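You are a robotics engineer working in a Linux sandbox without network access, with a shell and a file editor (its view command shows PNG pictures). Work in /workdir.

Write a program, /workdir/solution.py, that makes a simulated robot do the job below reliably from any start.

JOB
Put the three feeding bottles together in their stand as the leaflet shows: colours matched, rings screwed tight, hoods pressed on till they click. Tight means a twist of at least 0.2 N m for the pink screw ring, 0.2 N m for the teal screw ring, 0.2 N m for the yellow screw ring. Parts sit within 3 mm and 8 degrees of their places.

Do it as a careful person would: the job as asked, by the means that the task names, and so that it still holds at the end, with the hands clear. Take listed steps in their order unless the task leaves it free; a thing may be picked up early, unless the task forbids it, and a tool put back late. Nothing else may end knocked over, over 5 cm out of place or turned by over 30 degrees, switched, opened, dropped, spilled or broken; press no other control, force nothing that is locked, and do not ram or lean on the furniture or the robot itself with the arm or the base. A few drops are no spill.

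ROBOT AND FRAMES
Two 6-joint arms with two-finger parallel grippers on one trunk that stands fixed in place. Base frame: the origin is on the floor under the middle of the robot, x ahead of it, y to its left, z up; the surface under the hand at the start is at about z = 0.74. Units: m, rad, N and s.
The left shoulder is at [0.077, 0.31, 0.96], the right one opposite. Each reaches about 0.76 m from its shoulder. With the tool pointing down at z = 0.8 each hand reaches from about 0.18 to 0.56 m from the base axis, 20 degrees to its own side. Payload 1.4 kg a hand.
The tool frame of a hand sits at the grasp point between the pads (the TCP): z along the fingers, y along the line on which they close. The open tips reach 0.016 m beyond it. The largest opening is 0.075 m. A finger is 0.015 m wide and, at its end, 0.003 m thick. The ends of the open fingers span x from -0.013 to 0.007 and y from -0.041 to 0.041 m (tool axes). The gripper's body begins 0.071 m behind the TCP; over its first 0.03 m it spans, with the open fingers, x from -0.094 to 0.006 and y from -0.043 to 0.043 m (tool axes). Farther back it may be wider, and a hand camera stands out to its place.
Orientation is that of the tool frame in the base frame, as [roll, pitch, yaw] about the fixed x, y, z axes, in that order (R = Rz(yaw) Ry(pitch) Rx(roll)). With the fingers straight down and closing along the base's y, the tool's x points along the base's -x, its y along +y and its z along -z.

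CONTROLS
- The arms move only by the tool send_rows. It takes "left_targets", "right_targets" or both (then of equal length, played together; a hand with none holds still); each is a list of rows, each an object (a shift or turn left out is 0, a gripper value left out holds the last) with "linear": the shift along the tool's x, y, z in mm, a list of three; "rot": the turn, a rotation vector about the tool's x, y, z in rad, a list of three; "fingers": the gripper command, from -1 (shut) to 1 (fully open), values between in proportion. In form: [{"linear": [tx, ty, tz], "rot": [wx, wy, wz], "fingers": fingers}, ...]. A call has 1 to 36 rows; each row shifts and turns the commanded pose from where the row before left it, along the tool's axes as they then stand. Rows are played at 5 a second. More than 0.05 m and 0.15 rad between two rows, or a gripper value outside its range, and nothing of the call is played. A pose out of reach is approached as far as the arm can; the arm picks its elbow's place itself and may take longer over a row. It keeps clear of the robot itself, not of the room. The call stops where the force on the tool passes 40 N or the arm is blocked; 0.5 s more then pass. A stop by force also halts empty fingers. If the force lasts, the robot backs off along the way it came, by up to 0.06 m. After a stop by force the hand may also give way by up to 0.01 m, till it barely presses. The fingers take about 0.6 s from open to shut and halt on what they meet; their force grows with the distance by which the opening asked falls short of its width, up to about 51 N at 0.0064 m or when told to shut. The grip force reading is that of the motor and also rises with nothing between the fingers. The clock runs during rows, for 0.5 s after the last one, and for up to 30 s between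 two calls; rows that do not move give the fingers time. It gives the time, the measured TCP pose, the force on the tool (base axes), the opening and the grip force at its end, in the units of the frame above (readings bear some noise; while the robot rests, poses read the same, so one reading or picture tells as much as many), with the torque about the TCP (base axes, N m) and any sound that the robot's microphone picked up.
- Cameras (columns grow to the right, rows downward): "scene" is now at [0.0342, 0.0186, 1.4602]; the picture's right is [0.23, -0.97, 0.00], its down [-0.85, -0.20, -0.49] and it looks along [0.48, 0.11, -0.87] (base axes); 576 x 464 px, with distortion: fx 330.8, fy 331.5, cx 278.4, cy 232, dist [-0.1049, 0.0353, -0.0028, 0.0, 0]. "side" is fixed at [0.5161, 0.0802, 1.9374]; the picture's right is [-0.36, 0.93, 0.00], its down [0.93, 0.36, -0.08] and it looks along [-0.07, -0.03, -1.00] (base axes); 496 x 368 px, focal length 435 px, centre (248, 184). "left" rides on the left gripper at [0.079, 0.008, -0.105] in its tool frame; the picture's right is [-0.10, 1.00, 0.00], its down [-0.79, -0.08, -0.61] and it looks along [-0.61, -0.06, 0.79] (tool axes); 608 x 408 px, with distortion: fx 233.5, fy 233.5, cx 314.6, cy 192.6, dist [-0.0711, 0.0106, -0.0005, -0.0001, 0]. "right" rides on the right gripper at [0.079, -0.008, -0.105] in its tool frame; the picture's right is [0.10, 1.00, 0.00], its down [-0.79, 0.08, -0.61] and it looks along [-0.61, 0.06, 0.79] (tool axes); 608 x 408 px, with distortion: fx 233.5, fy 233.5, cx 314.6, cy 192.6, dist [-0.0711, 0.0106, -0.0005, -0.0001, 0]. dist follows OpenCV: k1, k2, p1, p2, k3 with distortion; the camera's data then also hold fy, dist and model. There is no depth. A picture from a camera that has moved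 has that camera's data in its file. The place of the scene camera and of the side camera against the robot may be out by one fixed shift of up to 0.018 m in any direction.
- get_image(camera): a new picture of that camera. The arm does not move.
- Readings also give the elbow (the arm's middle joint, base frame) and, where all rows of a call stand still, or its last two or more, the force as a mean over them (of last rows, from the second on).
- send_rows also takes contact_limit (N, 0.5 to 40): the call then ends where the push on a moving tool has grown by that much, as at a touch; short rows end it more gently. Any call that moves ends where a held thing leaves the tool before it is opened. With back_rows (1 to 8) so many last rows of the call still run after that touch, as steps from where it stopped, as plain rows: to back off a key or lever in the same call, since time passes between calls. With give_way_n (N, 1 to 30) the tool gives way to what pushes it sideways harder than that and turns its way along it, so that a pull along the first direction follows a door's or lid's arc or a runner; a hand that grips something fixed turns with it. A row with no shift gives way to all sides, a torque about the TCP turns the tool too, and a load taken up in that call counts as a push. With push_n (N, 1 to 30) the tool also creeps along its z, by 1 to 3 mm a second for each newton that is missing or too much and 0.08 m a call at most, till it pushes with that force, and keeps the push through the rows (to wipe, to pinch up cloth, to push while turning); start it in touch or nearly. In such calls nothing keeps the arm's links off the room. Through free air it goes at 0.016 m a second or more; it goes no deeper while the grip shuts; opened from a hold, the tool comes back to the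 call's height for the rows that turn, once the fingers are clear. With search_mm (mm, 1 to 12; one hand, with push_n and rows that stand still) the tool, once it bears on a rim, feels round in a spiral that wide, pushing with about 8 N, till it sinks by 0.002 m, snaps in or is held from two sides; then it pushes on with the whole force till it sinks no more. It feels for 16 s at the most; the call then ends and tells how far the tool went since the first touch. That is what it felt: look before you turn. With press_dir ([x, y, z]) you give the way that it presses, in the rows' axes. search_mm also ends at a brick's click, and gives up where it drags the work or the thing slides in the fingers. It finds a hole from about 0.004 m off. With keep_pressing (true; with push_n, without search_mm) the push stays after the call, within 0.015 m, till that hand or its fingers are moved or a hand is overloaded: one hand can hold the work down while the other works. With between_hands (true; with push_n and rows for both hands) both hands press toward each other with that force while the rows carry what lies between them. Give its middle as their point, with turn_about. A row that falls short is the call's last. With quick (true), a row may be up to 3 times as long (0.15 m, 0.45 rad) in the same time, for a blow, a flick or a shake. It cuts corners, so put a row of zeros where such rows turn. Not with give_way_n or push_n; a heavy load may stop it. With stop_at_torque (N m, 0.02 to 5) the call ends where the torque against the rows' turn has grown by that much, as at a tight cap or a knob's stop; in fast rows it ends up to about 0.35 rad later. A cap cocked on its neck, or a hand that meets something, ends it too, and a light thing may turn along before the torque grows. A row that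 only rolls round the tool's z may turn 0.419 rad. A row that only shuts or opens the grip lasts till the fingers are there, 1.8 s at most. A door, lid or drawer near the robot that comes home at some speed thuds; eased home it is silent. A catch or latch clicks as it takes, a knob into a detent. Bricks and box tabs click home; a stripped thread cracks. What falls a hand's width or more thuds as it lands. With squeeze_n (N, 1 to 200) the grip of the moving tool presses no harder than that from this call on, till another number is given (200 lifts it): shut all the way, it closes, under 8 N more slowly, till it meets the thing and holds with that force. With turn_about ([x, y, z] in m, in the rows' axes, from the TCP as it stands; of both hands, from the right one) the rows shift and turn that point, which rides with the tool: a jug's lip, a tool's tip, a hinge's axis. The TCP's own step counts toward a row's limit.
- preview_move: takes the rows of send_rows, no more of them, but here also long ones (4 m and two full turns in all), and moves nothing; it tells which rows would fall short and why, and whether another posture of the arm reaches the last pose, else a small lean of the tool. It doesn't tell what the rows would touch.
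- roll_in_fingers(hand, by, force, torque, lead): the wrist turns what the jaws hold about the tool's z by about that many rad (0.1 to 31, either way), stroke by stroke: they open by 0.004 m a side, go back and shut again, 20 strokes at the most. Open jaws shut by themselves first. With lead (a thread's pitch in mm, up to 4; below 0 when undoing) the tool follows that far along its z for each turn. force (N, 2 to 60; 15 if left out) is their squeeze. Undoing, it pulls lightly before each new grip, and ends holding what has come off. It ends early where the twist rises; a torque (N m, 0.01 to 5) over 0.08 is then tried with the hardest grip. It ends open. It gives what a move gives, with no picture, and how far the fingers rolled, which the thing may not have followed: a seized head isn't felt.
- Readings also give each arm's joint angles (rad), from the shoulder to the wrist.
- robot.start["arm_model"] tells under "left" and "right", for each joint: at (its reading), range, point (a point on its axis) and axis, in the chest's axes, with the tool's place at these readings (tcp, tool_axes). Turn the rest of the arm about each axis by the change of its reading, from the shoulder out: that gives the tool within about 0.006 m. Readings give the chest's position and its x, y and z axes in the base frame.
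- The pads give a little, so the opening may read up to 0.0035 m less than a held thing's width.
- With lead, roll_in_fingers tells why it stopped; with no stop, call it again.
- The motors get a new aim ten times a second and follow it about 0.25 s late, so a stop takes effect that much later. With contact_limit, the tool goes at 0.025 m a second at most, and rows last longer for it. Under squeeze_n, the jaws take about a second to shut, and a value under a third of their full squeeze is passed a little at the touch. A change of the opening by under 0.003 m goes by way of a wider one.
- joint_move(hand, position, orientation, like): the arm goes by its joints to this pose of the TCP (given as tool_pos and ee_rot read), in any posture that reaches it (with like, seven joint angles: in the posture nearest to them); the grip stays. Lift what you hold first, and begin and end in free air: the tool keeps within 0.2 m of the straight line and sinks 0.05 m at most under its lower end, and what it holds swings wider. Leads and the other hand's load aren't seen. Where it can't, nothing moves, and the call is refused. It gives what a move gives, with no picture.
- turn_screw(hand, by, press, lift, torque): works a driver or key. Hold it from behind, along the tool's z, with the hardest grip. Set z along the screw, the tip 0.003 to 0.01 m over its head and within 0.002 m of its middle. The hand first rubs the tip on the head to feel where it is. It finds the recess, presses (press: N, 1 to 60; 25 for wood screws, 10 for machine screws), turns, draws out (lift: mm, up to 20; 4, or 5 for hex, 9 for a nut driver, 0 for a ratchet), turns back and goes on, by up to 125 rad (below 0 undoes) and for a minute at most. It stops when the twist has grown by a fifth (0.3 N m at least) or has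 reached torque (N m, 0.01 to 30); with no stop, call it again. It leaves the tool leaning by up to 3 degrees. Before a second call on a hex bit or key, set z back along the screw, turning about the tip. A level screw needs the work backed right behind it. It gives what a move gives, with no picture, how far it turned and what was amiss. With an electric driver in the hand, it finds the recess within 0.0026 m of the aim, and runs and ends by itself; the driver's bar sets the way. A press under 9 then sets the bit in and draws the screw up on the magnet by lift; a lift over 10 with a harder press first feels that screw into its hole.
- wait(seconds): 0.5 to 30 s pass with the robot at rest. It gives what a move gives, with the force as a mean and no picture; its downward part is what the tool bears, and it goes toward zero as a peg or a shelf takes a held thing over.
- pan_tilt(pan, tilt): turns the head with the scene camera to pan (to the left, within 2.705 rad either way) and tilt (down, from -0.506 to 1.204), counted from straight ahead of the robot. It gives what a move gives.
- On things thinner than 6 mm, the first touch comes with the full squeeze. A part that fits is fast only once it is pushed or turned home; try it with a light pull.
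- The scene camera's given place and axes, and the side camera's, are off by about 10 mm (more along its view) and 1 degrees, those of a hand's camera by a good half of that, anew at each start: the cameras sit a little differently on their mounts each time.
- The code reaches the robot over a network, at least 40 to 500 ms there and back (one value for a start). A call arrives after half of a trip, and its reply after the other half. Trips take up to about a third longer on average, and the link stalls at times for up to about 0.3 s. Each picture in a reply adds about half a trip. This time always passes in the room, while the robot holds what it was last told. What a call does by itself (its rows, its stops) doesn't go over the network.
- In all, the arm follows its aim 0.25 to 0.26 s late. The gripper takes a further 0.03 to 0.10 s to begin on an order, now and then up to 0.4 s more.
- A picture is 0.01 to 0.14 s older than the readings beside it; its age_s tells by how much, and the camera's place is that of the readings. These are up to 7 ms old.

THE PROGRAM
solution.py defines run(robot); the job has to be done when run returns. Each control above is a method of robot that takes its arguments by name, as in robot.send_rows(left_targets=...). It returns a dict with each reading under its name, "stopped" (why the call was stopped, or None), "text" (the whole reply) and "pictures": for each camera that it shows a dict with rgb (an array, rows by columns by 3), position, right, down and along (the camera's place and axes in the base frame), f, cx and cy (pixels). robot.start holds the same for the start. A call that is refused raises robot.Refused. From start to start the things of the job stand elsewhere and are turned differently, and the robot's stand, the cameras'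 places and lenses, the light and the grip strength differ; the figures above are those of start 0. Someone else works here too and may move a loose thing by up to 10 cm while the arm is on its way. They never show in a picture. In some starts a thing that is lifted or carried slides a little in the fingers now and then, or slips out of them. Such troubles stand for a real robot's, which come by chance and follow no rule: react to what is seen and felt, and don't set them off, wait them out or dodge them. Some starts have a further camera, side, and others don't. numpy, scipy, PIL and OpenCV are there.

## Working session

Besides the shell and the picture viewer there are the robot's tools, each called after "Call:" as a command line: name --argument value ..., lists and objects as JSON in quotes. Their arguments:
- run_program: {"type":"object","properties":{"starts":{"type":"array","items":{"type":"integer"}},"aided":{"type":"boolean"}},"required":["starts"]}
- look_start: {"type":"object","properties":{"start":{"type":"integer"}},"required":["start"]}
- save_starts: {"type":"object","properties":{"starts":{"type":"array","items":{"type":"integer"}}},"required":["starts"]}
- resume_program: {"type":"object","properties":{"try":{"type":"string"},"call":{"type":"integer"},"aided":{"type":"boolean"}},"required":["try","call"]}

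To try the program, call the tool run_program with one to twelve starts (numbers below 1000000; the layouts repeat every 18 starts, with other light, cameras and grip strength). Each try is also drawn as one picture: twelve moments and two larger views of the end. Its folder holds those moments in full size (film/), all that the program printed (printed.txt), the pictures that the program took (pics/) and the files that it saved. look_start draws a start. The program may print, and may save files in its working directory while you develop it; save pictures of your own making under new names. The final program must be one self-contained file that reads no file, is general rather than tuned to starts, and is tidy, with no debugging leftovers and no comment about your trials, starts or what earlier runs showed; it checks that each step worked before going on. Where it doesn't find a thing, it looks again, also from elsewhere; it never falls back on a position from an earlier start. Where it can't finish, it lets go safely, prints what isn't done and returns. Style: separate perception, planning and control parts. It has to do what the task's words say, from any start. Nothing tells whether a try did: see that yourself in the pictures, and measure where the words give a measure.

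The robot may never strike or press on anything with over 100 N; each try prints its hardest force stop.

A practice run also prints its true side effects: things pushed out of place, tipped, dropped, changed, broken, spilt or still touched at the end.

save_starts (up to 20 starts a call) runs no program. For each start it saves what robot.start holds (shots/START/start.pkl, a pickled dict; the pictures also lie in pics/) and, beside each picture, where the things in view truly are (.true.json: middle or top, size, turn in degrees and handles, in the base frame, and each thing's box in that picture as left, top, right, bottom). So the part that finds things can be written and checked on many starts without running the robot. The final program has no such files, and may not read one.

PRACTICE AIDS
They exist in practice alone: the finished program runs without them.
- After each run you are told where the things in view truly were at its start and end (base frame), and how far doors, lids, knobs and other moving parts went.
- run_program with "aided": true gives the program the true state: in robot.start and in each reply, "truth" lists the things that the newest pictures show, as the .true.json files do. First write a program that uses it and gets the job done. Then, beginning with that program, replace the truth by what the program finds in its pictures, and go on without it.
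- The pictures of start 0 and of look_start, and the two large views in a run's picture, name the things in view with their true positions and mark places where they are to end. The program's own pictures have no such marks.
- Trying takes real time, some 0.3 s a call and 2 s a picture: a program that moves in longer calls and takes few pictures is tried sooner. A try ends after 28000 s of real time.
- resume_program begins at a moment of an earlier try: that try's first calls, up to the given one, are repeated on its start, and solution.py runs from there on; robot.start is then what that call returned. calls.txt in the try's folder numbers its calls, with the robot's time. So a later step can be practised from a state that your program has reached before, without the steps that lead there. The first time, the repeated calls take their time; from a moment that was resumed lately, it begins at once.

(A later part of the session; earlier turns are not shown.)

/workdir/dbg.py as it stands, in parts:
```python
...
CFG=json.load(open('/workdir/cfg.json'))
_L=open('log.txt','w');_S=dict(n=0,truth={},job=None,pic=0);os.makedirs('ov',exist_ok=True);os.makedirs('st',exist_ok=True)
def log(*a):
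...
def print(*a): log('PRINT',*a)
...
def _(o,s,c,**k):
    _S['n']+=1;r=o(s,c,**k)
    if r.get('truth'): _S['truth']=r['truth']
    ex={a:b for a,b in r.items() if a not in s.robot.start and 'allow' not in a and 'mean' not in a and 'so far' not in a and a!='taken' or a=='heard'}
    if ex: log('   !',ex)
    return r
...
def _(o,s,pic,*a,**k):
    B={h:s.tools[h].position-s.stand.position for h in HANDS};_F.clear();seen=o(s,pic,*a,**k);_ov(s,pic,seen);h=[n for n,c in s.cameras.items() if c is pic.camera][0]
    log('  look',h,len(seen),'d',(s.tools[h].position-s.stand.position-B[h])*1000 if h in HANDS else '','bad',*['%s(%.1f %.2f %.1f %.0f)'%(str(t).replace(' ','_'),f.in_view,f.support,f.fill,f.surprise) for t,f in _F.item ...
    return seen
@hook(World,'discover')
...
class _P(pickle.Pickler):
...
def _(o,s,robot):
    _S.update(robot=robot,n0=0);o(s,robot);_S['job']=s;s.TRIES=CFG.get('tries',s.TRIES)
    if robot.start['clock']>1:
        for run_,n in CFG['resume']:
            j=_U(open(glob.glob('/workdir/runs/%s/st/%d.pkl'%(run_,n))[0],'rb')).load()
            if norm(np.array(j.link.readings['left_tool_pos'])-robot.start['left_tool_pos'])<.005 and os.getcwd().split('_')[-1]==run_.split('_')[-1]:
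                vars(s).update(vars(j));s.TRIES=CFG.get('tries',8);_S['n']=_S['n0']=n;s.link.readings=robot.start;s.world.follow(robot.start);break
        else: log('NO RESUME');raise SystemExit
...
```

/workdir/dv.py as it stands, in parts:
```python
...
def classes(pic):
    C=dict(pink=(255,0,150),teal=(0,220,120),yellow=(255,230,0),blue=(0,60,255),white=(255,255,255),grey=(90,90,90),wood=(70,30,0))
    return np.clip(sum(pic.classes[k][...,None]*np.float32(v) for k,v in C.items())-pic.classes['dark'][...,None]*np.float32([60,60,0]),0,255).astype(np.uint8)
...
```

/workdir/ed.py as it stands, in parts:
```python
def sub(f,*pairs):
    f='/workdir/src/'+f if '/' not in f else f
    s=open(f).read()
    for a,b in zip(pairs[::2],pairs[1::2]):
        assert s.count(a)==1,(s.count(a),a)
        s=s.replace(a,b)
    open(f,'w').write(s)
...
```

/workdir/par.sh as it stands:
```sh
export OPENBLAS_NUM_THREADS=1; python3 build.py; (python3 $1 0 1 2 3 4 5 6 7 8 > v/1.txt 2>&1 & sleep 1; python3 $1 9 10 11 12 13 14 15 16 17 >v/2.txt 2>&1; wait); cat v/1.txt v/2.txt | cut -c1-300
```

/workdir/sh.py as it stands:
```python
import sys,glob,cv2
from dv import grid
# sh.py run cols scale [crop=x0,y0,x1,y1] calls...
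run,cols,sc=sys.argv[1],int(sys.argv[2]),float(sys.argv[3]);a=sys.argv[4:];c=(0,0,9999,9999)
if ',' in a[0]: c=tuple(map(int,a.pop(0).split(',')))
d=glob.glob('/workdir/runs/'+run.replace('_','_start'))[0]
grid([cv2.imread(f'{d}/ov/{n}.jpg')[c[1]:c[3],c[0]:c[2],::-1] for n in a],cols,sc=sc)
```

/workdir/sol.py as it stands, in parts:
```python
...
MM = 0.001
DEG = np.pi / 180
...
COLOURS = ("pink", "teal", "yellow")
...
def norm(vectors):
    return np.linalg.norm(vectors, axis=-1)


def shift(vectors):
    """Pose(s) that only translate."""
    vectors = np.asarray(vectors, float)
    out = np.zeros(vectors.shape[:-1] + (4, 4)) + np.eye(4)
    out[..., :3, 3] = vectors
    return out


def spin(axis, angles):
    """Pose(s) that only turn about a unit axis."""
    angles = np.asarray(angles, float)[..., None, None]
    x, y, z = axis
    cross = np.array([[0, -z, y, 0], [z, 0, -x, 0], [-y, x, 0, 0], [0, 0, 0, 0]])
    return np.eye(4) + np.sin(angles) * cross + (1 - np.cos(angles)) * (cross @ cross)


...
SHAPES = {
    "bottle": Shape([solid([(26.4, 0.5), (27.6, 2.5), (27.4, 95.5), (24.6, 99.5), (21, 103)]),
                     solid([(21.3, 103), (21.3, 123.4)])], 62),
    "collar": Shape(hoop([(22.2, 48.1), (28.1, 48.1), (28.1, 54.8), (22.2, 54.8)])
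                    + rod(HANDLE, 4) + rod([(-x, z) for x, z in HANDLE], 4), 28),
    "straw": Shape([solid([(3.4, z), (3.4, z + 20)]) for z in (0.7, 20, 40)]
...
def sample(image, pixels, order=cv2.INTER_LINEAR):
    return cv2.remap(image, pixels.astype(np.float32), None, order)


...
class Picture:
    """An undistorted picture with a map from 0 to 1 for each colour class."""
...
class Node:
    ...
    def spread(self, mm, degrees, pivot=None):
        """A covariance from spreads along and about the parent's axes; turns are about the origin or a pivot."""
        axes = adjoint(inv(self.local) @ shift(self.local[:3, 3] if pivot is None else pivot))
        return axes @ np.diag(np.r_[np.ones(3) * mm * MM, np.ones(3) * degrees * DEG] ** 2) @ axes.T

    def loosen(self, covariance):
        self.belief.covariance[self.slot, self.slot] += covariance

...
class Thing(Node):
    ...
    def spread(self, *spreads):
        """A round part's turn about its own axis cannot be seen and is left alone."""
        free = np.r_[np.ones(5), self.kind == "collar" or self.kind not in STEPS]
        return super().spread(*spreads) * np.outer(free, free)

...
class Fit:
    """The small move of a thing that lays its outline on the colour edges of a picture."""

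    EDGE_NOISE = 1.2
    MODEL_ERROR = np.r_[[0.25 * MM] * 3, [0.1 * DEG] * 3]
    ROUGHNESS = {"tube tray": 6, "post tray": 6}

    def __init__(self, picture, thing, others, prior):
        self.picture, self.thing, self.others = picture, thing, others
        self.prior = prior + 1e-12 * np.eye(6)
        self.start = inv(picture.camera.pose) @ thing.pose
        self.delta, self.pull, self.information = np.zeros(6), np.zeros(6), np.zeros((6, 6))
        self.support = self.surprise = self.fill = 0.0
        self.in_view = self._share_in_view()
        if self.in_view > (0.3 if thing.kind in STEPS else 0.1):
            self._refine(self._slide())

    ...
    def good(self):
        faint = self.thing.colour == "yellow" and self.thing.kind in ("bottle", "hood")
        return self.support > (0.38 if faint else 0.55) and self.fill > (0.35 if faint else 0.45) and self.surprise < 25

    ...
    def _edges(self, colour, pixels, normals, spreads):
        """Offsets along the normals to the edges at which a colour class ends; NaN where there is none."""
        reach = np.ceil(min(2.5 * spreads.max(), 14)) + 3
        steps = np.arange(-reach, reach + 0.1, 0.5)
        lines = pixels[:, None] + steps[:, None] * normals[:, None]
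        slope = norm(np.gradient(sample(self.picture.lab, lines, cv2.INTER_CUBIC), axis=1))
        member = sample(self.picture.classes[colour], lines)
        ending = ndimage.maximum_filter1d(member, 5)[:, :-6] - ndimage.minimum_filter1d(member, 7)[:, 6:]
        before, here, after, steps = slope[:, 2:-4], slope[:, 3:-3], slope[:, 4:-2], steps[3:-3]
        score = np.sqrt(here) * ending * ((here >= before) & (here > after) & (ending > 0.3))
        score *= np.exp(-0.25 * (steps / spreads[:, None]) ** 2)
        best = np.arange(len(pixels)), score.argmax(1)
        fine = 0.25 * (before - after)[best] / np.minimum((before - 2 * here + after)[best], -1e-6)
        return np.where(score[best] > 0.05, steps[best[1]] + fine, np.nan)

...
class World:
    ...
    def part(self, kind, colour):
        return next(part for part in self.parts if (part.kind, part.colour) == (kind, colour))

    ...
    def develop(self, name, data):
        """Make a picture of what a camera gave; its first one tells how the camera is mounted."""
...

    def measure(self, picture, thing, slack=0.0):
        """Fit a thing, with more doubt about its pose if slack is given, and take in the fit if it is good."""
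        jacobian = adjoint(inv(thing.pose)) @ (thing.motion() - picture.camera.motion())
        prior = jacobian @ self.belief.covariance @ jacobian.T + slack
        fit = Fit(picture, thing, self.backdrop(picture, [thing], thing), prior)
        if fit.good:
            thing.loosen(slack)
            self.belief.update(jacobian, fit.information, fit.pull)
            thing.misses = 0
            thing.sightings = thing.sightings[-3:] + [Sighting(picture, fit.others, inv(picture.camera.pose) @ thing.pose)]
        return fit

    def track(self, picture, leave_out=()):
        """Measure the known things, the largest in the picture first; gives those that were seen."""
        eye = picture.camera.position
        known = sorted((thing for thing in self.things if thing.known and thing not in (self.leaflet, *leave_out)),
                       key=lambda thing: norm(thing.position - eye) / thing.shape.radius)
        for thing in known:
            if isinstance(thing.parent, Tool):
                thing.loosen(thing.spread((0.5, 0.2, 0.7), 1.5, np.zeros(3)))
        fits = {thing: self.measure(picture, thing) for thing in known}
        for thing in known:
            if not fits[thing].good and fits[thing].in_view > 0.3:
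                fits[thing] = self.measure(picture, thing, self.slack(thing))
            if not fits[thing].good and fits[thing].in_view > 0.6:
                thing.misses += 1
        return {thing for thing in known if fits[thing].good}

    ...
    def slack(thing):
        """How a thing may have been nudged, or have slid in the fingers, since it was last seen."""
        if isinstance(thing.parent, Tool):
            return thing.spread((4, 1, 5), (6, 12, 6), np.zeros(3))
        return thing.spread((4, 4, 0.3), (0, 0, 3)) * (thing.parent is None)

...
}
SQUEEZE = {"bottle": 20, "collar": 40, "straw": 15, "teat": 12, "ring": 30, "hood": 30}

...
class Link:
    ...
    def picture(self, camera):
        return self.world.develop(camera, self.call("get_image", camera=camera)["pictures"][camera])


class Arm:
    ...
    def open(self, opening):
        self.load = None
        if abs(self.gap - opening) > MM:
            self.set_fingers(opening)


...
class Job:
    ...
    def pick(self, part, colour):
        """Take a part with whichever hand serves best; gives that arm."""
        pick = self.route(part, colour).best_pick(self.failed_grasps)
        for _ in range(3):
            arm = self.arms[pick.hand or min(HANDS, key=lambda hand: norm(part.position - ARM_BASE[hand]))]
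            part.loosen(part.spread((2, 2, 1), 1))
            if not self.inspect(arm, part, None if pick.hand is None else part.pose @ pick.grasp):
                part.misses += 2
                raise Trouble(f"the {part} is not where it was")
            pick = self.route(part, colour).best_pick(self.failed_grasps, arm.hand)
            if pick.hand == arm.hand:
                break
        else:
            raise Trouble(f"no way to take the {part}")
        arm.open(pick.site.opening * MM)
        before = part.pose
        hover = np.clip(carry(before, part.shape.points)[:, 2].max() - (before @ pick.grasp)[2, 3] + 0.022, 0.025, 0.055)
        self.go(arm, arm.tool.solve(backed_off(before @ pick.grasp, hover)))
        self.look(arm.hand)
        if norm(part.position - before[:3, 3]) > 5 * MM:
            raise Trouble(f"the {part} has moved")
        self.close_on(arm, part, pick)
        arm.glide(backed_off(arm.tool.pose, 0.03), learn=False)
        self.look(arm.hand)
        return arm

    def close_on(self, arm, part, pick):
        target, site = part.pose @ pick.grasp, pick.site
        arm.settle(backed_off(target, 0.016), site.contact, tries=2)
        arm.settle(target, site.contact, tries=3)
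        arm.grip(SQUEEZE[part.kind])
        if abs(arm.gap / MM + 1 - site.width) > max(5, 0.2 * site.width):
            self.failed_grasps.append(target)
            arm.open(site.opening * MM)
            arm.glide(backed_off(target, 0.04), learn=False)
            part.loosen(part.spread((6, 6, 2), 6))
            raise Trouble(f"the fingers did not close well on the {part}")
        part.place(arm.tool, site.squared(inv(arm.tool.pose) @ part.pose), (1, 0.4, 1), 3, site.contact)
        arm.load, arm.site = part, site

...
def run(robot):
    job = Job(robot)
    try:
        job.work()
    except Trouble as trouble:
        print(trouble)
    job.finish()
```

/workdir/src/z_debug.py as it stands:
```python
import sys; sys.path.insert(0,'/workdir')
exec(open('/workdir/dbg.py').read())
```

View /workdir/v/a.png

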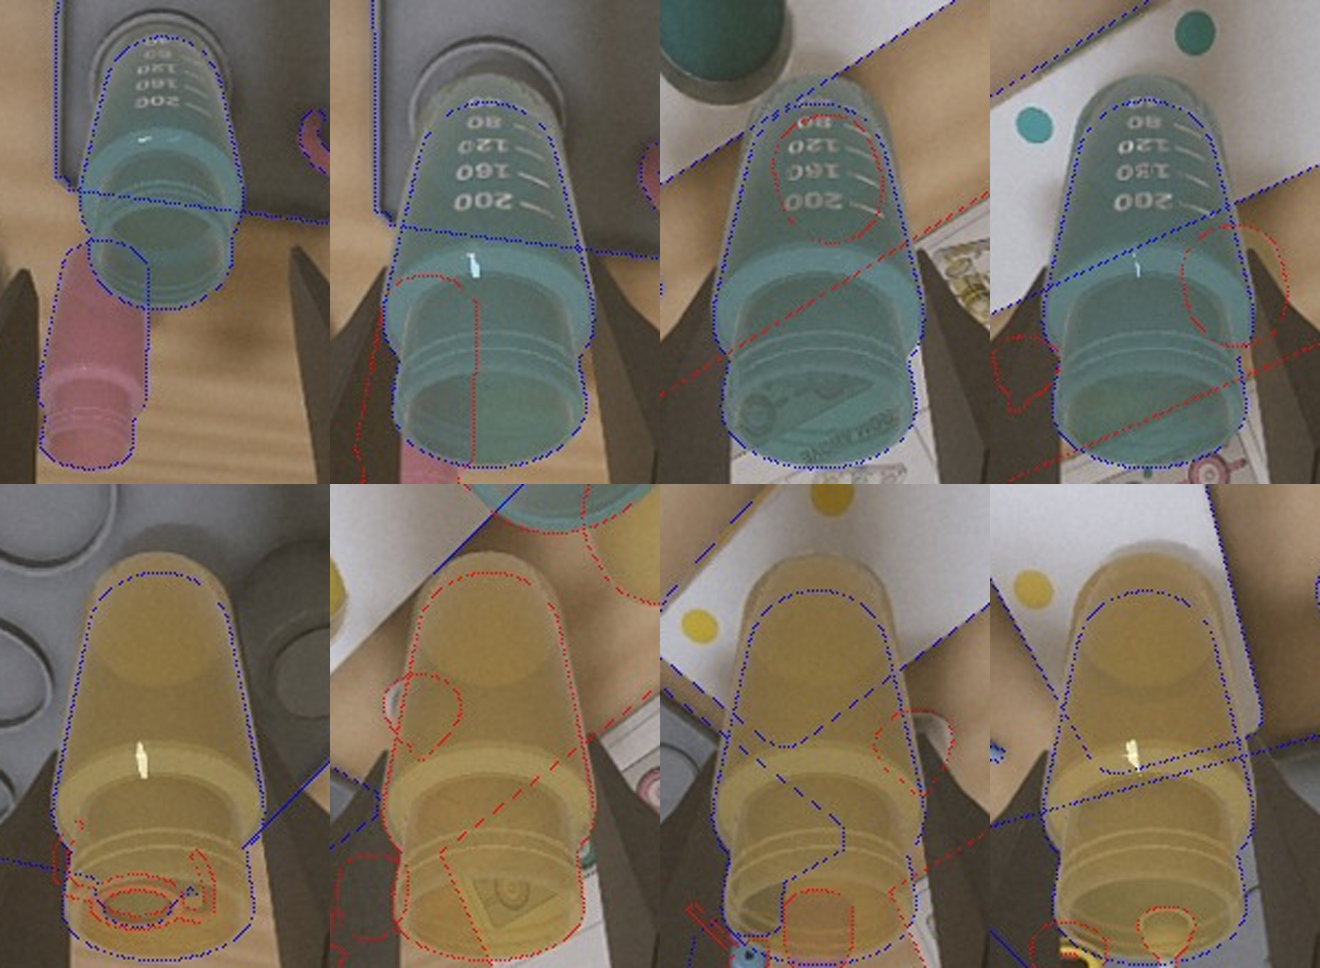

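```bash
cd /workdir && df -h /workdir | tail -1 && python3 - <<'EOF'
from ed import *
sub('b_see.py',
'''        reach = np.ceil(min(2.5 * spreads.max(), 14)) + 3
        steps = np.arange(-reach, reach + 0.1, 0.5)
        lines = pixels[:, None] + steps[:, None] * normals[:, None]
        slope = norm(np.gradient(sample(self.picture.lab, lines, cv2.INTER_CUBIC), axis=1))
        member = sample(self.picture.classes[colour], lines)
        ending = ndimage.maximum_filter1d(member, 5)[:, :-6] - ndimage.minimum_filter1d(member, 7)[:, 6:]
''','''        reach = np.ceil(min(2.5 * spreads.max(), 14)) + 3
        fringe = int(self.FRINGE.get(self.thing.kind, 0) * self.picture.focal / norm(self.start[:3, 3]))
        steps = np.arange(-reach - fringe, reach + 0.1, 0.5)
        lines = pixels[:, None] + steps[:, None] * normals[:, None]
        slope = norm(np.gradient(sample(self.picture.lab, lines, cv2.INTER_CUBIC), axis=1))
        member = sample(self.picture.classes[colour], lines)
        within = np.maximum(ndimage.maximum_filter1d(member, 5),
                            0.8 * ndimage.maximum_filter1d(member, 5 + 2 * fringe, origin=fringe))
        ending = within[:, :-6] - ndimage.minimum_filter1d(member, 7)[:, 6:]
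''',
'''    ROUGHNESS = {"tube tray": 6, "post tray": 6}
''','''    ROUGHNESS = {"tube tray": 6, "post tray": 6}
    # clear plastic mirrors its surroundings near its outline and loses its colour there
    FRINGE = {"bottle": 8 * MM, "hood": 3 * MM}
''',
'''    def measure(self, picture, thing, slack=0.0):
        """Fit a thing, with more doubt about its pose if slack is given, and take in the fit if it is good."""''',
'''    def measure(self, picture, thing, slack=0.0, rival=None):
        """Fit a thing, with more doubt about its pose if slack is given; take in a good fit that beats its rival."""''',
'''        if fit.good:
            thing.loosen(slack)''','''        if rival is not None and rival.good and not (fit.good and fit.support > rival.support + 0.06):
            return rival
        if fit.good:
            thing.loosen(slack)''',
'''thing.spread((0.5, 0.2, 0.7), 1.5, np.zeros(3)))''','''thing.spread((0.3, 0.1, 0.5), 0.5, np.zeros(3)))''',
'''            if not fits[thing].good and fits[thing].in_view > 0.3:
                fits[thing] = self.measure(picture, thing, self.slack(thing))''',
'''            if (isinstance(thing.parent, Tool) or not fits[thing].good) and fits[thing].in_view > 0.3:
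                fits[thing] = self.measure(picture, thing, self.slack(thing), fits[thing])''')
sub('e_job.py','part.loosen(part.spread((2, 2, 1), 1))','part.loosen(part.spread((2, 2, 0), (0, 0, 2)))',
'''(1, 0.4, 1), 3, site.contact)''','''(0.7, 0.4, 0.7),
                   3 if part.kind in ("collar", "straw") else 0.7, site.contact)''')
sub('c_plan.py','"bottle": 20, "collar": 40','"bottle": 40, "collar": 40')
sub('/workdir/dbg.py','''    B={h:s.tools[h]''','''    h=[n for n,c in s.cameras.items() if c is pic.camera][0]
    with open('tk/%d.pkl'%_S['n'],'wb') as f: _P(f).dump((s,h,_S['data'],_S['truth']))
    B={h:s.tools[h]''',
"os.makedirs('st',exist_ok=True)","os.makedirs('st',exist_ok=True);os.makedirs('tk',exist_ok=True)",
'''    if r.get('truth'): _S['truth']=r['truth']
''','''    if r.get('truth'): _S['truth']=r['truth']
    for d in r['pictures'].values(): _S['data']=dict(d,rgb=cv2.imencode('.png',np.asarray(d['rgb'],np.uint8))[1])
''')
EOF
cat > tk.py <<'EOF'
import os;os.environ['OPENBLAS_NUM_THREADS']='1'
import pickle,glob,cv2,numpy as np,sol as S
from sol import *
from dv import grid,showfit,overlay,classes
np.set_printoptions(precision=1,suppress=True,linewidth=200)
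class U(pickle.Unpickler):
    def persistent_load(s,i):
        if i[0]=='pic':
            p=Picture.__new__(Picture);p.focal,p.centre,p.size=i[1:4];p.valid=np.unpackbits(i[4])[:p.size.prod()].reshape(p.size[::-1]).astype(bool);return p
        return None if i[0]=='robot' else getattr(S,i[1]) if i[0]=='class' else SHAPES[i[1]] if i[0]=='shape' else []
def rdir(run): return glob.glob('/workdir/runs/'+run.replace('_','_start'))[0]
def calls(run,d='tk'): return sorted(int(f[:-4]) for f in os.listdir(rdir(run)+'/'+d))
def load(run,n):
    W,h,d,T=U(open(f'{rdir(run)}/tk/{n}.pkl','rb')).load();d['rgb']=cv2.imdecode(d['rgb'],1);return W,W.develop(h,d),T
def job(run,n): return U(open(f'{rdir(run)}/st/{n}.pkl','rb')).load()
def true(p,T):
    L=[t for t in T if t['name'].split()[-1]==p.kind and (t['name'].split()[0] not in COLOURS or t['name'].split()[0]==p.colour)]
    if not L: return None
    t=min(L,key=lambda t:norm(p.position-t['centre']));return shift(t['centre'])@spin(Z,t['yaw']*DEG)@spin(X,t['tilt']*DEG)
EOF
echo '{"tries":3,"until":"ring"}' > cfg.json; python3 build.py dev
```

```text
/dev/vda        252G  2.9G   79G   4% /
```

Call:
run_program --starts '[5,14,6]' --aided true

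```text
start 5: the program ran to its end; ended at 703 s after 382 calls; force stops 0; side effects: none; picture: runs/034_start5/film.png
truly, at the start (base frame, m): white bottle stand middle [0.455, 0.225, 0.754], turned -90.0 degrees; pink feeding bottle middle [0.491, 0.521, 0.806], turned -84.0 degrees; pink handle collar middle [0.551, 0.202, 0.767], turned 99.0 degrees; vent straw middle [0.331, 0.031, 0.758], turned 152.0 degrees; teat middle [0.39, -0.125, 0.764], turned 125.0 degrees; teal feeding bottle middle [0.549, 0.368, 0.802], turned 166.0 degrees; teal handle collar middle [0.446, 0.723, 0.769], turned 125.0 degrees; vent straw middle [0.508, -0.068, 0.76], turned 32.0 degrees; teat middle [0.531, -0.283, 0.76], turned 89.0 degrees; yellow feeding bottle middle [0.399, 0.512, 0.806], turned -84.0 degrees; yellow handle collar middle [0.326, 0.334, 0.767], turned 49.0 degrees; vent straw middle [0.406, -0.225, 0.757], turned 105.0 degrees; teat middle [0.367, -0.351, 0.76], turned 153.0 degrees; pink screw ring middle [0.312, -0.211, 0.754], turned -90.0 degrees; pink teat hood middle [0.546, 0.093, 0.766], turned -96.0 degrees; teal screw ring middle [0.312, -0.035, 0.754], turned -90.0 degrees
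truly, at the end (base frame, m): white bottle stand middle [0.455, 0.225, 0.754], turned -90.0 degrees; pink feeding bottle middle [0.459, 0.349, 0.808], turned -106.0 degrees; pink handle collar middle [0.458, 0.35, 0.825], turned 91.0 degrees; vent straw middle [0.459, 0.349, 0.841], turned -8.0 degrees; teat middle [0.46, 0.226, 0.892], turned 156.0 degrees; teal feeding bottle middle [0.46, 0.225, 0.808], turned 151.0 degrees; teal handle collar middle [0.46, 0.224, 0.825], turned 90.0 degrees; vent straw middle [0.46, 0.225, 0.841], turned 150.0 degrees; teat middle [0.458, 0.349, 0.892], turned -33.0 degrees; yellow feeding bottle middle [0.459, 0.1, 0.808], turned -143.0 degrees; yellow handle collar middle [0.459, 0.099, 0.825], turned -90.0 degrees; vent straw middle [0.459, 0.099, 0.841], turned 130.0 degrees; teat middle [0.459, 0.099, 0.892], turned -115.0 degrees; pink screw ring middle [0.305, -0.21, 0.754], turned -91.0 degrees; pink teat hood middle [0.546, 0.093, 0.766], turned -96.0 degrees; teal screw ring middle [0.307, -0.034, 0.754], turned -91.0 degrees

start 14: the program ran to its end; ended at 223 s after 101 calls; force stops 0; side effects: yellow feeder is still touched; picture: runs/034_start14/film.png
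truly, at the start (base frame, m): white bottle stand middle [0.455, 0.125, 0.754], turned -90.0 degrees; pink feeding bottle middle [0.644, 0.374, 0.802], turned 0.0 degrees; pink handle collar middle [0.522, 0.507, 0.775], turned -90.0 degrees; vent straw middle [0.336, -0.011, 0.753], turned -149.0 degrees; teat middle [0.554, -0.017, 0.76], turned 16.0 degrees; teal feeding bottle middle [0.522, 0.39, 0.806], turned -90.0 degrees; teal handle collar middle [0.325, 0.181, 0.767], turned -43.0 degrees; vent straw middle [0.641, -0.27, 0.753], turned -147.0 degrees; teat middle [0.392, -0.223, 0.764], turned -90.0 degrees; yellow feeding bottle middle [0.353, 0.448, 0.806], turned 101.0 degrees; yellow handle collar middle [0.272, 0.419, 0.767], turned 95.0 degrees; vent straw middle [0.529, -0.387, 0.753], turned -61.0 degrees; teat middle [0.697, -0.321, 0.76], turned -131.0 degrees; pink screw ring middle [0.428, -0.398, 0.75], turned -156.0 degrees; pink teat hood middle [0.643, -0.171, 0.766], turned 26.0 degrees; teal screw ring middle [0.257, -0.05, 0.75], turned 91.0 degrees
truly, at the end (base frame, m): white bottle stand middle [0.454, 0.125, 0.754], turned -90.0 degrees; pink feeding bottle middle [0.644, 0.374, 0.802], turned 0.0 degrees; pink handle collar middle [0.522, 0.507, 0.775], turned -90.0 degrees; vent straw middle [0.336, -0.011, 0.753], turned -149.0 degrees; teat middle [0.554, -0.017, 0.76], turned 16.0 degrees; teal feeding bottle middle [0.458, 0.126, 0.808], turned -128.0 degrees; teal handle collar middle [0.325, 0.181, 0.767], turned -43.0 degrees; vent straw middle [0.641, -0.27, 0.753], turned -147.0 degrees; teat middle [0.392, -0.223, 0.764], turned -90.0 degrees; yellow feeding bottle middle [0.308, 0.429, 1.201], turned 109.0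 degrees; yellow handle collar middle [0.272, 0.419, 0.767], turned 95.0 degrees; vent straw middle [0.529, -0.387, 0.753], turned -61.0 degrees; teat middle [0.697, -0.321, 0.76], turned -131.0 degrees; pink screw ring middle [0.428, -0.398, 0.75], turned -156.0 degrees; pink teat hood middle [0.643, -0.171, 0.766], turned 26.0 degrees; teal screw ring middle [0.257, -0.05, 0.75], turned 91.0 degrees

start 6: the program ran to its end; ended at 665 s after 355 calls; force stops 0; side effects: none; picture: runs/034_start6/film.png
truly, at the start (base frame, m): white bottle stand middle [0.385, 0.135, 0.754], turned -89.0 degrees; pink feeding bottle middle [0.421, 0.397, 0.806], turned -92.0 degrees; pink handle collar middle [0.575, 0.198, 0.767], turned -83.0 degrees; vent straw middle [0.484, 0.106, 0.753], turned -146.0 degrees; teat middle [0.502, -0.059, 0.76], turned -107.0 degrees; teal feeding bottle middle [0.627, 0.401, 0.802], turned 79.0 degrees; teal handle collar middle [0.277, 0.466, 0.769], turned 105.0 degrees; vent straw middle [0.625, -0.378, 0.753], turned 164.0 degrees; teat middle [0.399, -0.258, 0.764], turned -124.0 degrees; yellow feeding bottle middle [0.558, 0.311, 0.802], turned -94.0 degrees; yellow handle collar middle [0.59, 0.518, 0.769], turned -37.0 degrees; vent straw middle [0.463, -0.386, 0.753], turned -84.0 degrees; teat middle [0.332, -0.467, 0.76], turned 94.0 degrees; pink screw ring middle [0.501, -0.182, 0.754], turned 161.0 degrees; pink teat hood middle [0.278, -0.034, 0.766], turned 91.0 degrees; teal screw ring middle [0.285, 0.056, 0.75], turned 97.0 degrees
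truly, at the end (base frame, m): white bottle stand middle [0.385, 0.135, 0.754], turned -89.0 degrees; pink feeding bottle middle [0.387, 0.26, 0.808], turned -109.0 degrees; pink handle collar middle [0.386, 0.259, 0.825], turned 89.0 degrees; vent straw middle [0.386, 0.26, 0.841], turned -41.0 degrees; teat middle [0.391, 0.012, 0.892], turned -148.0 degrees; teal feeding bottle middle [0.39, 0.135, 0.808], turned 41.0 degrees; teal handle collar middle [0.39, 0.135, 0.825], turned -89.0 degrees; vent straw middle [0.391, 0.011, 0.841], turned -26.0 degrees; teat middle [0.386, 0.26, 0.892], turned -69.0 degrees; yellow feeding bottle middle [0.391, 0.01, 0.808], turned -141.0 degrees; yellow handle collar middle [0.391, 0.01, 0.825], turned -87.0 degrees; vent straw middle [0.39, 0.135, 0.841], turned 67.0 degrees; teat middle [0.383, 0.125, 0.897], turned -127.0 degrees; pink screw ring middle [0.502, -0.182, 0.754], turned 161.0 degrees; pink teat hood middle [0.278, -0.034, 0.766], turned 91.0 degrees; teal screw ring middle [0.285, 0.056, 0.75], turned 97.0 degrees
```

```bash
cd /workdir; sed -n '/SURVEY/,$p' runs/034_start14/log.txt | tail -42 | cut -c1-200; for s in 5 6; do echo == $s; grep -E "PRINT|TASK|CRASH|relay d" runs/034_start$s/log.txt | cut -c1-130; done
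```

```text
55 t120 c32   look left 9 d [-0.5 -0.3 -0.4] bad HELD [ 1.5 -0.1 25.7] [ -5.1   0.4 -57.1]
55 t120 c33  put [457.9 124.8 807.5] tilt 5 white stand [453.  124.8 739.5] y-90 t0 true [455 125 754] y-90 t0
57 t123 c33   look left 9 d [ 0.3 -0.3  0.6] bad HELD [ 1.8 -0.1 25.6] [ -5.3   0.4 -57.1]
58 t126 c33   settle 1 [ 0.3 -0.6  0.3] F [ 1.3 -0.3  0.5] teal bottle [458.5 124.3 833.8] y-22 t0 true [460 125 833] y-128 t1
59 t129 c33   glide [ 0.6 -0.1  3.7] F [ 0.2 -0.7  4.7] teal bottle [458.8 124.6 808.1] y-22 t0 true [460 125 808] y-127 t1 gap 0.0546
61 t132 c33  put done teal bottle [458.2 124.7 807.5] y-22 t0 true [459 125 808] y-128 t0
63 t135 c34   look left 11 d [-0.3  0.1 -0.8] bad
63 t135 c35 TASK yellow bottle [351.5 448.4 805.6] y0 t0 true [353 448 806] y101 t0 -> yellow
65 t141 c36   look left 5 d [-0.3 -0.4  0.1] bad
67 t145 c37   look left 6 d [-0.   0.2 -0.1] bad
67 t145 c37  pick left yellow bottle [351.1 448.4 805.6] y0 t0 true [353 448 806] y101 t0 site 0 cost -2.0 tilt 12 incl 0 [28. 18. 29. 31.  1. -2.]
68 t148 c37   settle 1 [-0.4  0.4  0.1] F [0.1 0.3 0.5] 
71 t152 c37   settle 3 [-0.2  0.5  0.1] F [-0.6 -0.5  0.1] 
72 t154 c37   grip 0.0549 [-0.3 -0.4  0.3]
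73 t157 c37   glide [-1.  -0.6 -0.9] F [ 0.5  0.3 -1. ] yellow bottle [349.9 448.2 834.7] y28 t0 true [352 448 835] y101 t0 gap 0.0549
74 t157 c37   look left 5 d [-0.   0.1  0. ] bad HELD [ 2.8 -0.1 25.9] [-10.9   0.3 -56.2]
76 t164 c38   look left 9 d [-0.9 -0.3 -0.6] bad HELD [ 2.6 -0.3 25.8] [-10.4   0.6 -56.3]
76 t164 c39  put [458.4  -0.1 807.5] tilt 10 white stand [453.3 124.9 739.4] y-90 t0 true [455 125 754] y-90 t0
78 t168 c39   look left 10 d [0.1 0.  0. ] bad HELD [ 3.  -0.2 25.8] [-10.7   0.3 -56.3]
82 t173 c39   settle 4 [-3.3  2.4 -2. ] F [ 3.6 -2.6 -0.7] yellow bottle [455.8   1.8 831.5] y-37 t1 true [457   2 832] y35 t2
83 t176 c39   glide [ 2.7 -2.3 18.1] F [ 0.9 -0.8  7.5] yellow bottle [461.5  -2.7 822.7] y-37 t1 true [461  -1 826] y36 t8 gap 0.0549
84 t180 c39   glide [ 5.6 -5.3  8.2] F [ 2.1 -1.7  3.1] yellow bottle [464.8  -6.  812.8] y-37 t2 true [464  -4 813] y36 t7 gap 0.0549
85 t182 c39   glide [ 1.6 -2.   6.2] F [-1.7  0.4 -1.1] yellow bottle [460.3  -2.4 849.7] y-37 t1 true [460  -1 852] y35 t8 gap 0.0549
85 t182 c39 PRINT yellow bottle, bottle: the yellow bottle did not go down into its seat
85 t182 c39 TASK yellow bottle [460.3  -2.4 849.7] y-37 t1 true [460  -1 852] y35 t8 -> yellow
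87 t185 c40   look left 2 d [0.2 0.  0. ] bad yellow_bottle(1.0 0.16 0.1 2) white_teat(1.0 0.00 0.1 0) white_teat(1.0 0.00 0.0 0) blue_straw(0.6 0.00 0.0 0) teal_hood(1.0 0.00 0.0 0) HELD [ 3.  -0.2 2
89 t188 c41   look left 2 d [-0.2 -0.3  0.1] bad yellow_bottle(1.0 0.21 0.2 4) yellow_hood(0.8 0.00 0.1 0) blue_straw(0.9 0.00 0.1 0) white_teat(1.0 0.00 0.0 0) HELD [ 3.  -0.2 25.8] [-10.7   0.3 -56.
91 t192 c42   look left 2 d [ 0.1 -0.1  0.1] bad grey_tube_tray(0.8 0.71 0.4 0) yellow_bottle(1.0 0.14 0.1 5) yellow_hood(0.8 0.00 0.0 0) blue_straw(0.9 0.00 0.0 0) white_teat(1.0 0.00 0.0 0) teal_hoo
91 t192 c43 PRINT yellow bottle, bottle: the stand is not where it was
93 t198 c43   look scene 19 d  bad yellow_bottle(0.2 0.00 0.0 0) blue_straw(1.0 0.43 0.6 0) HELD [ 3.  -0.2 25.8] [-10.7   0.3 -56.3]
93 t198 c43 TASK yellow bottle [ 309.2  429.7 1206.6] y26 t57 true [ 308  428 1204] y105 t48 -> yellow
95 t205 c44   look left 1 d [-0.5 -0.3 -0.1] bad grey_tube_tray(0.7 0.87 0.4 0) yellow_bottle(1.0 0.13 0.1 8) yellow_hood(0.8 0.00 0.0 0) blue_straw(0.9 0.00 0.0 0) white_teat(1.0 0.00 0.0 0) HELD [ 3
97 t210 c46   look left 3 d [0.2 0.  0. ] bad yellow_bottle(1.0 0.30 0.3 20) yellow_hood(0.8 0.00 0.1 0) white_teat(1.0 0.85 0.4 0) white_teat(1.0 0.56 0.2 0) teal_hood(1.0 0.00 0.0 0) HELD [ 3.  -0.2
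99 t215 c48   look left 2 d [ 0.   0.2 -0.2] bad yellow_bottle(1.0 0.17 0.2 3) yellow_hood(0.7 0.00 0.1 0) white_teat(1.0 0.18 0.2 0) blue_straw(0.8 0.00 0.1 0) HELD [ 3.  -0.2 25.8] [-10.7   0.3 -56.
99 t215 c50 PRINT yellow bottle, bottle: the stand is not where it was
101 t222 c50   look scene 19 d  bad yellow_bottle(0.2 0.00 0.0 0) blue_straw(1.0 0.39 0.6 0) HELD [ 3.  -0.2 25.8] [-10.7   0.3 -56.3]
101 t222 c50   found blue straw [ 602.4 -243.8  754.3] y88 t79 true [ 641 -270  753] y-147 t76
101 t222 c50 PRINT pink bottle, bottle: no bottle is to be seen
101 t222 c50 PRINT pink bottle, bottle: no bottle is to be seen
101 t222 c50 PRINT pink bottle, bottle: no bottle is to be seen
101 t222 c50 PRINT Not done: bottle of the pink bottle, bottle of the yellow bottle, collar of the pink bottle, collar of the teal bottle, collar of the yellow bottle, straw of the pink bottle, straw 
101 t222 c50 END
== 5
43 t85 c34 TASK yellow bottle [401.1 513.7 805.3] y0 t0 true [399 512 806] y-84 t0 -> yellow
67 t126 c39 TASK teal bottle [550.4 366.8 801.6] y0 t0 true [549 368 802] y166 t0 -> teal
91 t165 c43 TASK pink bottle [494.1 520.8 805.6] y0 t0 true [491 521 806] y-84 t0 -> pink
111 t198 c47 TASK yellow collar [326.8 335.  766.7] y48 t0 true [326 334 767] y49 t0 -> yellow
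133 t238 c51 TASK pink collar [551.1 200.6 766.9] y98 t1 true [551 202 767] y99 t0 -> pink
154 t275 c55 TASK teal collar [453.4 724.9 767.9] y124 t2 true [446 723 769] y125 t3 -> teal
178 t315 c67 TASK blue straw [328.   32.1 758.5] y151 t85 true [331  31 758] y152 t86 -> pink
207 t382 c77 TASK blue straw [ 399.3 -225.5  757.4] y107 t77 true [ 406 -225  757] y105 t76 -> yellow
232 t427 c81 TASK blue straw [503.1 -69.4 760.3] y31 t80 true [508 -68 760] y32 t80 -> teal
255 t468 c90 TASK white teat [ 358.2 -351.6  759.7] y0 t0 true [ 367 -351  760] y153 t0 -> yellow
279 t513 c96 TASK white teat [ 384.8 -124.9  764.2] y0 t0 true [ 388 -126  764] y125 t0 -> teal
301 t554 c99 PRINT teal bottle, teat: the white teat did not go down into its seat
301 t554 c99 TASK white teat [458.7 224.6 917.1] y51 t0 true [461 224 919] y156 t6 -> teal
311 t566 c100 TASK white teat [640.6 377.4 759.6] y0 t0 true [460 226 892] y156 t0 -> pink
318 t583 c103 PRINT pink bottle, teat: the white teat is not where it was
320 t587 c104 TASK white teat [ 523.2 -283.4  759.6] y0 t0 true [ 531 -283  760] y89 t0 -> pink
338 t624 c107  relay done white teat [335.7  79.  759.6] y22 t0 true [335  74 760] y56 t0
355 t655 c113  relay done white teat [322.6 269.5 759.6] y22 t0 true [323 267 760] y-1 t0
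== 6
43 t81 c29 TASK pink bottle [424.2 393.9 805.4] y0 t0 true [421 397 806] y-92 t0 -> pink
63 t118 c35 TASK yellow bottle [560.9 306.6 801.6] y0 t0 true [558 311 802] y-94 t0 -> yellow
86 t156 c39 TASK teal bottle [630.2 395.4 801.7] y0 t0 true [627 401 802] y79 t0 -> teal
108 t194 c44 TASK pink collar [576.2 191.8 766.4] y96 t0 true [575 198 767] y-83 t0 -> pink
131 t243 c48 TASK yellow collar [594.7 513.5 768.5] y142 t2 true [590 518 769] y-37 t3 -> yellow
155 t285 c51 TASK teal collar [280.2 464.7 768.6] y104 t3 true [277 466 769] y105 t3 -> teal
181 t332 c63 TASK blue straw [483.9 100.6 753.5] y-143 t76 true [484 106 753] y-146 t76 -> pink
206 t384 c71 TASK blue straw [ 618.7 -385.2  753.1] y-21 t76 true [ 625 -378  753] y164 t76 -> yellow
230 t437 c75 TASK blue straw [ 456.4 -391.6  753.1] y-80 t77 true [ 463 -386  753] y-84 t76 -> teal
254 t482 c80 TASK white teat [499.8 -64.3 760.2] y0 t0 true [502 -59 760] y-107 t0 -> yellow
275 t518 c83 TASK white teat [ 394.1 -262.   764.1] y0 t0 true [ 399 -258  764] y-124 t0 -> pink
289 t550 c85 PRINT pink bottle, teat: the fingers did not close well on the white teat
289 t550 c85 TASK white teat [ 323.9 -471.5  759.4] y0 t0 true [ 332 -467  760] y94 t0 -> teal
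315 t598 c88 PRINT not seen seated white teat
315 t598 c88 TASK white teat [ 394.7 -263.2  764.2] y0 t0 true [ 412 -278  764] y-126 t0 -> pink
340 t646 c91 PRINT pink bottle, teat: the white teat did not go down into its seat
340 t646 c91 TASK white teat [392. 256. 925.] y0 t1 true [393 259 924] y-70 t14 -> pink
```

```bash
cd /workdir && cat > lg.sh <<'EOF'
#!/bin/bash
# lg.sh 034_6 from to [width] [pattern]
awk -v a=$2 -v b=$3 '$1>=a && $1<=b' runs/${1/_/_start}/log.txt | grep -E "${5:-.}" | sed -E 's/ t[0-9]+ c[0-9]+ +/ /; s/ +/ /g; s/\[ /[/g' | cut -c1-${4:-170}
EOF
chmod +x lg.sh; ./lg.sh 034_6 254 360 170 'pick|settle|glide|grip|put|HELD|PRINT|found'; python3 sh.py 034_14 2 0.8 78 87
```

```text
259 pick right white teat [499.8 -64.5 760.2] y0 t0 true [502 -59 760] y-107 t0 site 0 cost -1.3 tilt 11 incl 0 [29. 61. -27. 49. 9. -45.]
260 settle 1 [-0.1 0.5 -1.1] F [-0.3 -0.9 -0.4] 
262 settle 2 [-0.3 0.3 -1.2] F [-2.4 -2.6 0.7] 
263 grip 0.0338 [0.6 0.5 0.4]
264 glide [-0.3 -0.3 -5.1] F [-0.3 0.5 -1.9] white teat [499.7 -64.8 785. ] y55 t0 true [502 -59 785] y-107 t0 gap 0.0338
265 look right 7 d [0. -0.6 -0.6] bad blue_straw(0.7 0.17 0.3 0) HELD [-3.4 -0.1 1.2] [-11.7 0.5 -56.1]
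267 look right 11 d [-0.3 0.2 0. ] bad HELD [-3.4 0. 1.1] [-11.7 0.4 -56.1]
267 put [389.4 6.1 891.8] tilt 11 yellow bottle [389.4 6.1 807.8] y-44 t0 true [391 10 808] y-141 t0
269 look right 13 d [0.2 0.1 0.3] bad HELD [-3. 0. 2.] [-12.3 0.3 -56. ]
270 settle 1 [0. -0.6 0.6] F [0.3 -0.4 0.6] white teat [389.3 5.6 906.4] y22 t0 true [390 10 906] y-148 t0
271 glide [0.7 1.2 1.7] F [0.2 0.5 0.6] white teat [390. 7.3 892.5] y22 t0 true [391 12 892] y-148 t2 gap 0.0332
273 put done white teat [389.3 6.2 891.8] y22 t0 true [391 12 892] y-148 t0
281 pick left white teat [394.7 -263.2 764.2] y0 t0 true [399 -258 764] y-124 t0 site 0 cost -0.9 tilt 42 incl 0 [-60. 72. -43. 18. -1. -0.]
283 settle 2 [-3.7 -0.2 -0.7] F [-2.8 3.2 0.7] 
286 settle 3 [-0.7 2.3 -2.5] F [-1.4 1.3 1. ] 
287 grip 0.0 [-1.4 1.4 -1.2]
289 PRINT pink bottle, teat: the fingers did not close well on the white teat
294 pick right white teat [324.5 -472.2 759.4] y0 t0 true [332 -467 760] y94 t0 site 0 cost -0.2 tilt 35 incl 0 [-22. 23. 48. 5. -33. 64.]
296 settle 2 [0.3 -0.4 -0.3] F [0.9 -0.4 -0.6] 
297 settle 1 [0.5 -0.5 -0.4] F [0.3 0.8 1.3] 
298 grip 0.0338 [-0.2 -0.3 0.2]
299 glide [0.4 -0.2 -1.9] F [-0.2 -0.6 -0.7] white teat [325. -472.4 787.5] y-57 t0 true [333 -467 788] y95 t0 gap 0.0338
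300 look right 0 d [0. 0. 0.] bad white_teat(1.0 0.13 0.7 14) HELD [-4.5 0. 4.8] [-34. 0.2 -46.1]
302 look right 6 d [0.2 -0.1 0.1] bad white_teat(1.0 0.54 0.7 5) HELD [-4.5 0. 4.8] [-34. 0.2 -46.1]
302 put [389.9 131. 891.9] tilt 36 teal bottle [389.9 131. 807.9] y-29 t1 true [390 135 808] y41 t0
304 look right 8 d [-0.1 0.1 0. ] bad blue_straw(0.6 0.51 0.6 0) HELD [-6.5 1.2 14.1] [-38.5 -1.2 -42.5]
308 settle 4 [-1.2 0.1 -1. ] F [0.4 0. -0.4] white teat [388.7 131.1 904.9] y82 t0 true [383 127 911] y-125 t6
309 glide [0.1 1.5 3.7] F [-0.1 0.8 0.4] white teat [390.1 132.5 894.7] y82 t1 true [385 129 901] y-125 t7 gap 0.0338
311 put done white teat [389.9 131. 891.9] y82 t0 true [384 125 897] y-127 t21
315 PRINT not seen seated white teat
322 pick left white teat [406. -282.1 764.4] y0 t2 true [412 -278 764] y-126 t0 site 0 cost 3.0 tilt 46 incl 0 [-57. 79. -53. 20. -13. 12.]
324 settle 2 [-1. 0.6 -2.2] F [0.1 0.7 0. ] 
326 settle 2 [-0.5 -0.1 1.3] F [-0.6 1.9 -0.4] 
327 grip 0.0335 [-0.1 -0.8 2. ]
328 glide [1. -1.8 5.6] F [1.8 -2.3 -0.7] white teat [406.2 -284.1 800.1] y-55 t1 true [413 -280 799] y-126 t1 gap 0.0335
329 look left 3 d [0.4 0.4 -0.8] bad white_teat(1.0 0.11 0.5 40) HELD [-2.7 -0. 8. ] [-42.5 -0. -38.5]
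331 look left 10 d [0.2 0.9 -0.3] bad white_teat(0.0 0.00 0.6 0) white_teat(0.9 0.15 0.6 0) white_teat(0.9 0.36 1.0 0) HELD [-2.7 -0. 8. ] [-42.5 -0. -38.5]
331 put [389. 255.9 891.7] tilt 47 pink bottle [389. 255.9 807.7] y-7 t0 true [387 260 808] y-109 t0
333 look left 9 d [0.3 -0.4 -0. ] bad white_teat(0.0 0.00 0.6 0) white_teat(0.9 0.07 0.7 0) white_teat(0.9 0.22 1.0 0) HELD [-2.7 -0. 8. ] [-42.5 -0. -38.5]
337 settle 4 [0.2 0. 1.7] F [0.1 -0.1 -1.1] white teat [389.1 256. 907.4] y0 t0 true [387 259 906] y-70 t3
338 glide [6.1 0.1 6.3] F [0. 0.1 2.9] white teat [395.1 256. 897.2] y0 t2 true [396 259 896] y-70 t15 gap 0.0332
339 glide [2.8 0.2 6.4] F [0.8 -0.4 1.9] white teat [391.7 256.1 897.3] y0 t1 true [393 258 896] y-70 t14 gap 0.0332
340 glide [3.1 0.1 7.2] F [-0.4 0.1 -1.5] white teat [392. 256. 925.] y0 t1 true [393 259 924] y-70 t14 gap 0.0332
340 PRINT pink bottle, teat: the white teat did not go down into its seat
342 look left 7 d [-0.1 0. 0.1] bad white_teat(1.0 0.33 0.7 27) white_teat(0.9 0.07 0.6 0) white_teat(0.9 0.31 1.0 0) HELD [-2.7 -0. 8. ] [-42.5 -0. -38.5]
344 look left 13 d [-0.2 -0. -0.5] bad white_teat(0.0 0.00 0.7 0) HELD [-2.7 -0. 8. ] [-42.5 -0. -38.5]
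344 put [388.9 255.8 891.7] tilt 47 pink bottle [388.9 255.8 807.7] y-7 t0 true [387 260 808] y-109 t0
346 look left 9 d [0.3 0.2 -0.1] bad white_teat(0.0 0.00 0.6 0) white_teat(0.9 0.08 0.7 0) white_teat(0.9 0.20 1.0 0) HELD [-2.7 -0. 8. ] [-42.5 -0. -38.5]
350 settle 4 [-0.6 1. 0.1] F [1.1 -0.6 1.1] white teat [388.2 256.8 905.8] y0 t0 true [389 259 905] y-70 t14
351 glide [4.2 0.1 5. ] F [-0.5 1.3 3.4] white teat [393. 255.9 895.8] y0 t1 true [394 259 895] y-69 t10 gap 0.0332
353 put done white teat [388.8 255.8 891.7] y0 t0 true [386 260 892] y-69 t0
```

View /workdir/v/a.png

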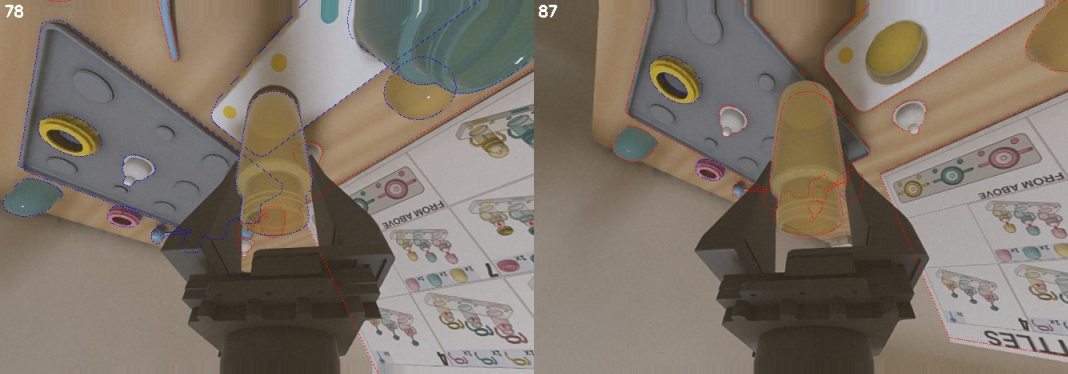

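```bash
cd /workdir && cat > t30.py <<'EOF'
from tk import *
np.set_printoptions(precision=2)
for run in ('034_14','034_5','034_6'):
    R={}
    for n in calls(run):
        W,p,T=load(run,n);R.setdefault([k for k,c in W.cameras.items() if c is p.camera][0],[]).append(p.camera.wood)
    for h,v in R.items(): print(run,h,len(v),*np.percentile(v,[0,10,50,90,100],axis=0).T)
EOF
python3 t30.py; python3 sh.py 034_6 4 1.5 240,130,460,350 265 281 300 302 304 313 329 346
```

```text
034_14 right 6 [0.15 0.16 0.16 0.17 0.17] [0.23 0.23 0.25 0.25 0.26] [4.89 4.89 4.92 4.98 5.01]
034_14 left 23 [0.16 0.17 0.17 0.18 0.18] [0.23 0.23 0.25 0.42 0.43] [4.81 4.84 4.92 4.98 4.99]
034_14 scene 2 [0.16 0.16 0.16 0.16 0.16] [0.24 0.24 0.24 0.24 0.24] [5.18 5.18 5.18 5.18 5.18]
034_5 right 43 [0.17 0.17 0.18 0.19 0.19] [0.23 0.24 0.26 0.28 0.45] [4.55 4.78 4.83 4.89 4.93]
034_5 left 58 [0.17 0.18 0.18 0.19 0.2 ] [0.24 0.24 0.26 0.27 0.48] [4.67 4.81 4.87 4.92 4.95]
034_5 scene 2 [0.15 0.15 0.15 0.15 0.15] [0.24 0.24 0.24 0.24 0.24] [5.1  5.1  5.11 5.11 5.11]
034_6 right 31 [0.15 0.16 0.17 0.17 0.17] [0.24 0.24 0.26 0.26 0.28] [4.87 4.88 4.98 5.08 5.13]
034_6 left 60 [0.17 0.17 0.17 0.18 0.19] [0.24 0.24 0.26 0.27 0.28] [5.02 5.05 5.12 5.2  5.22]
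```

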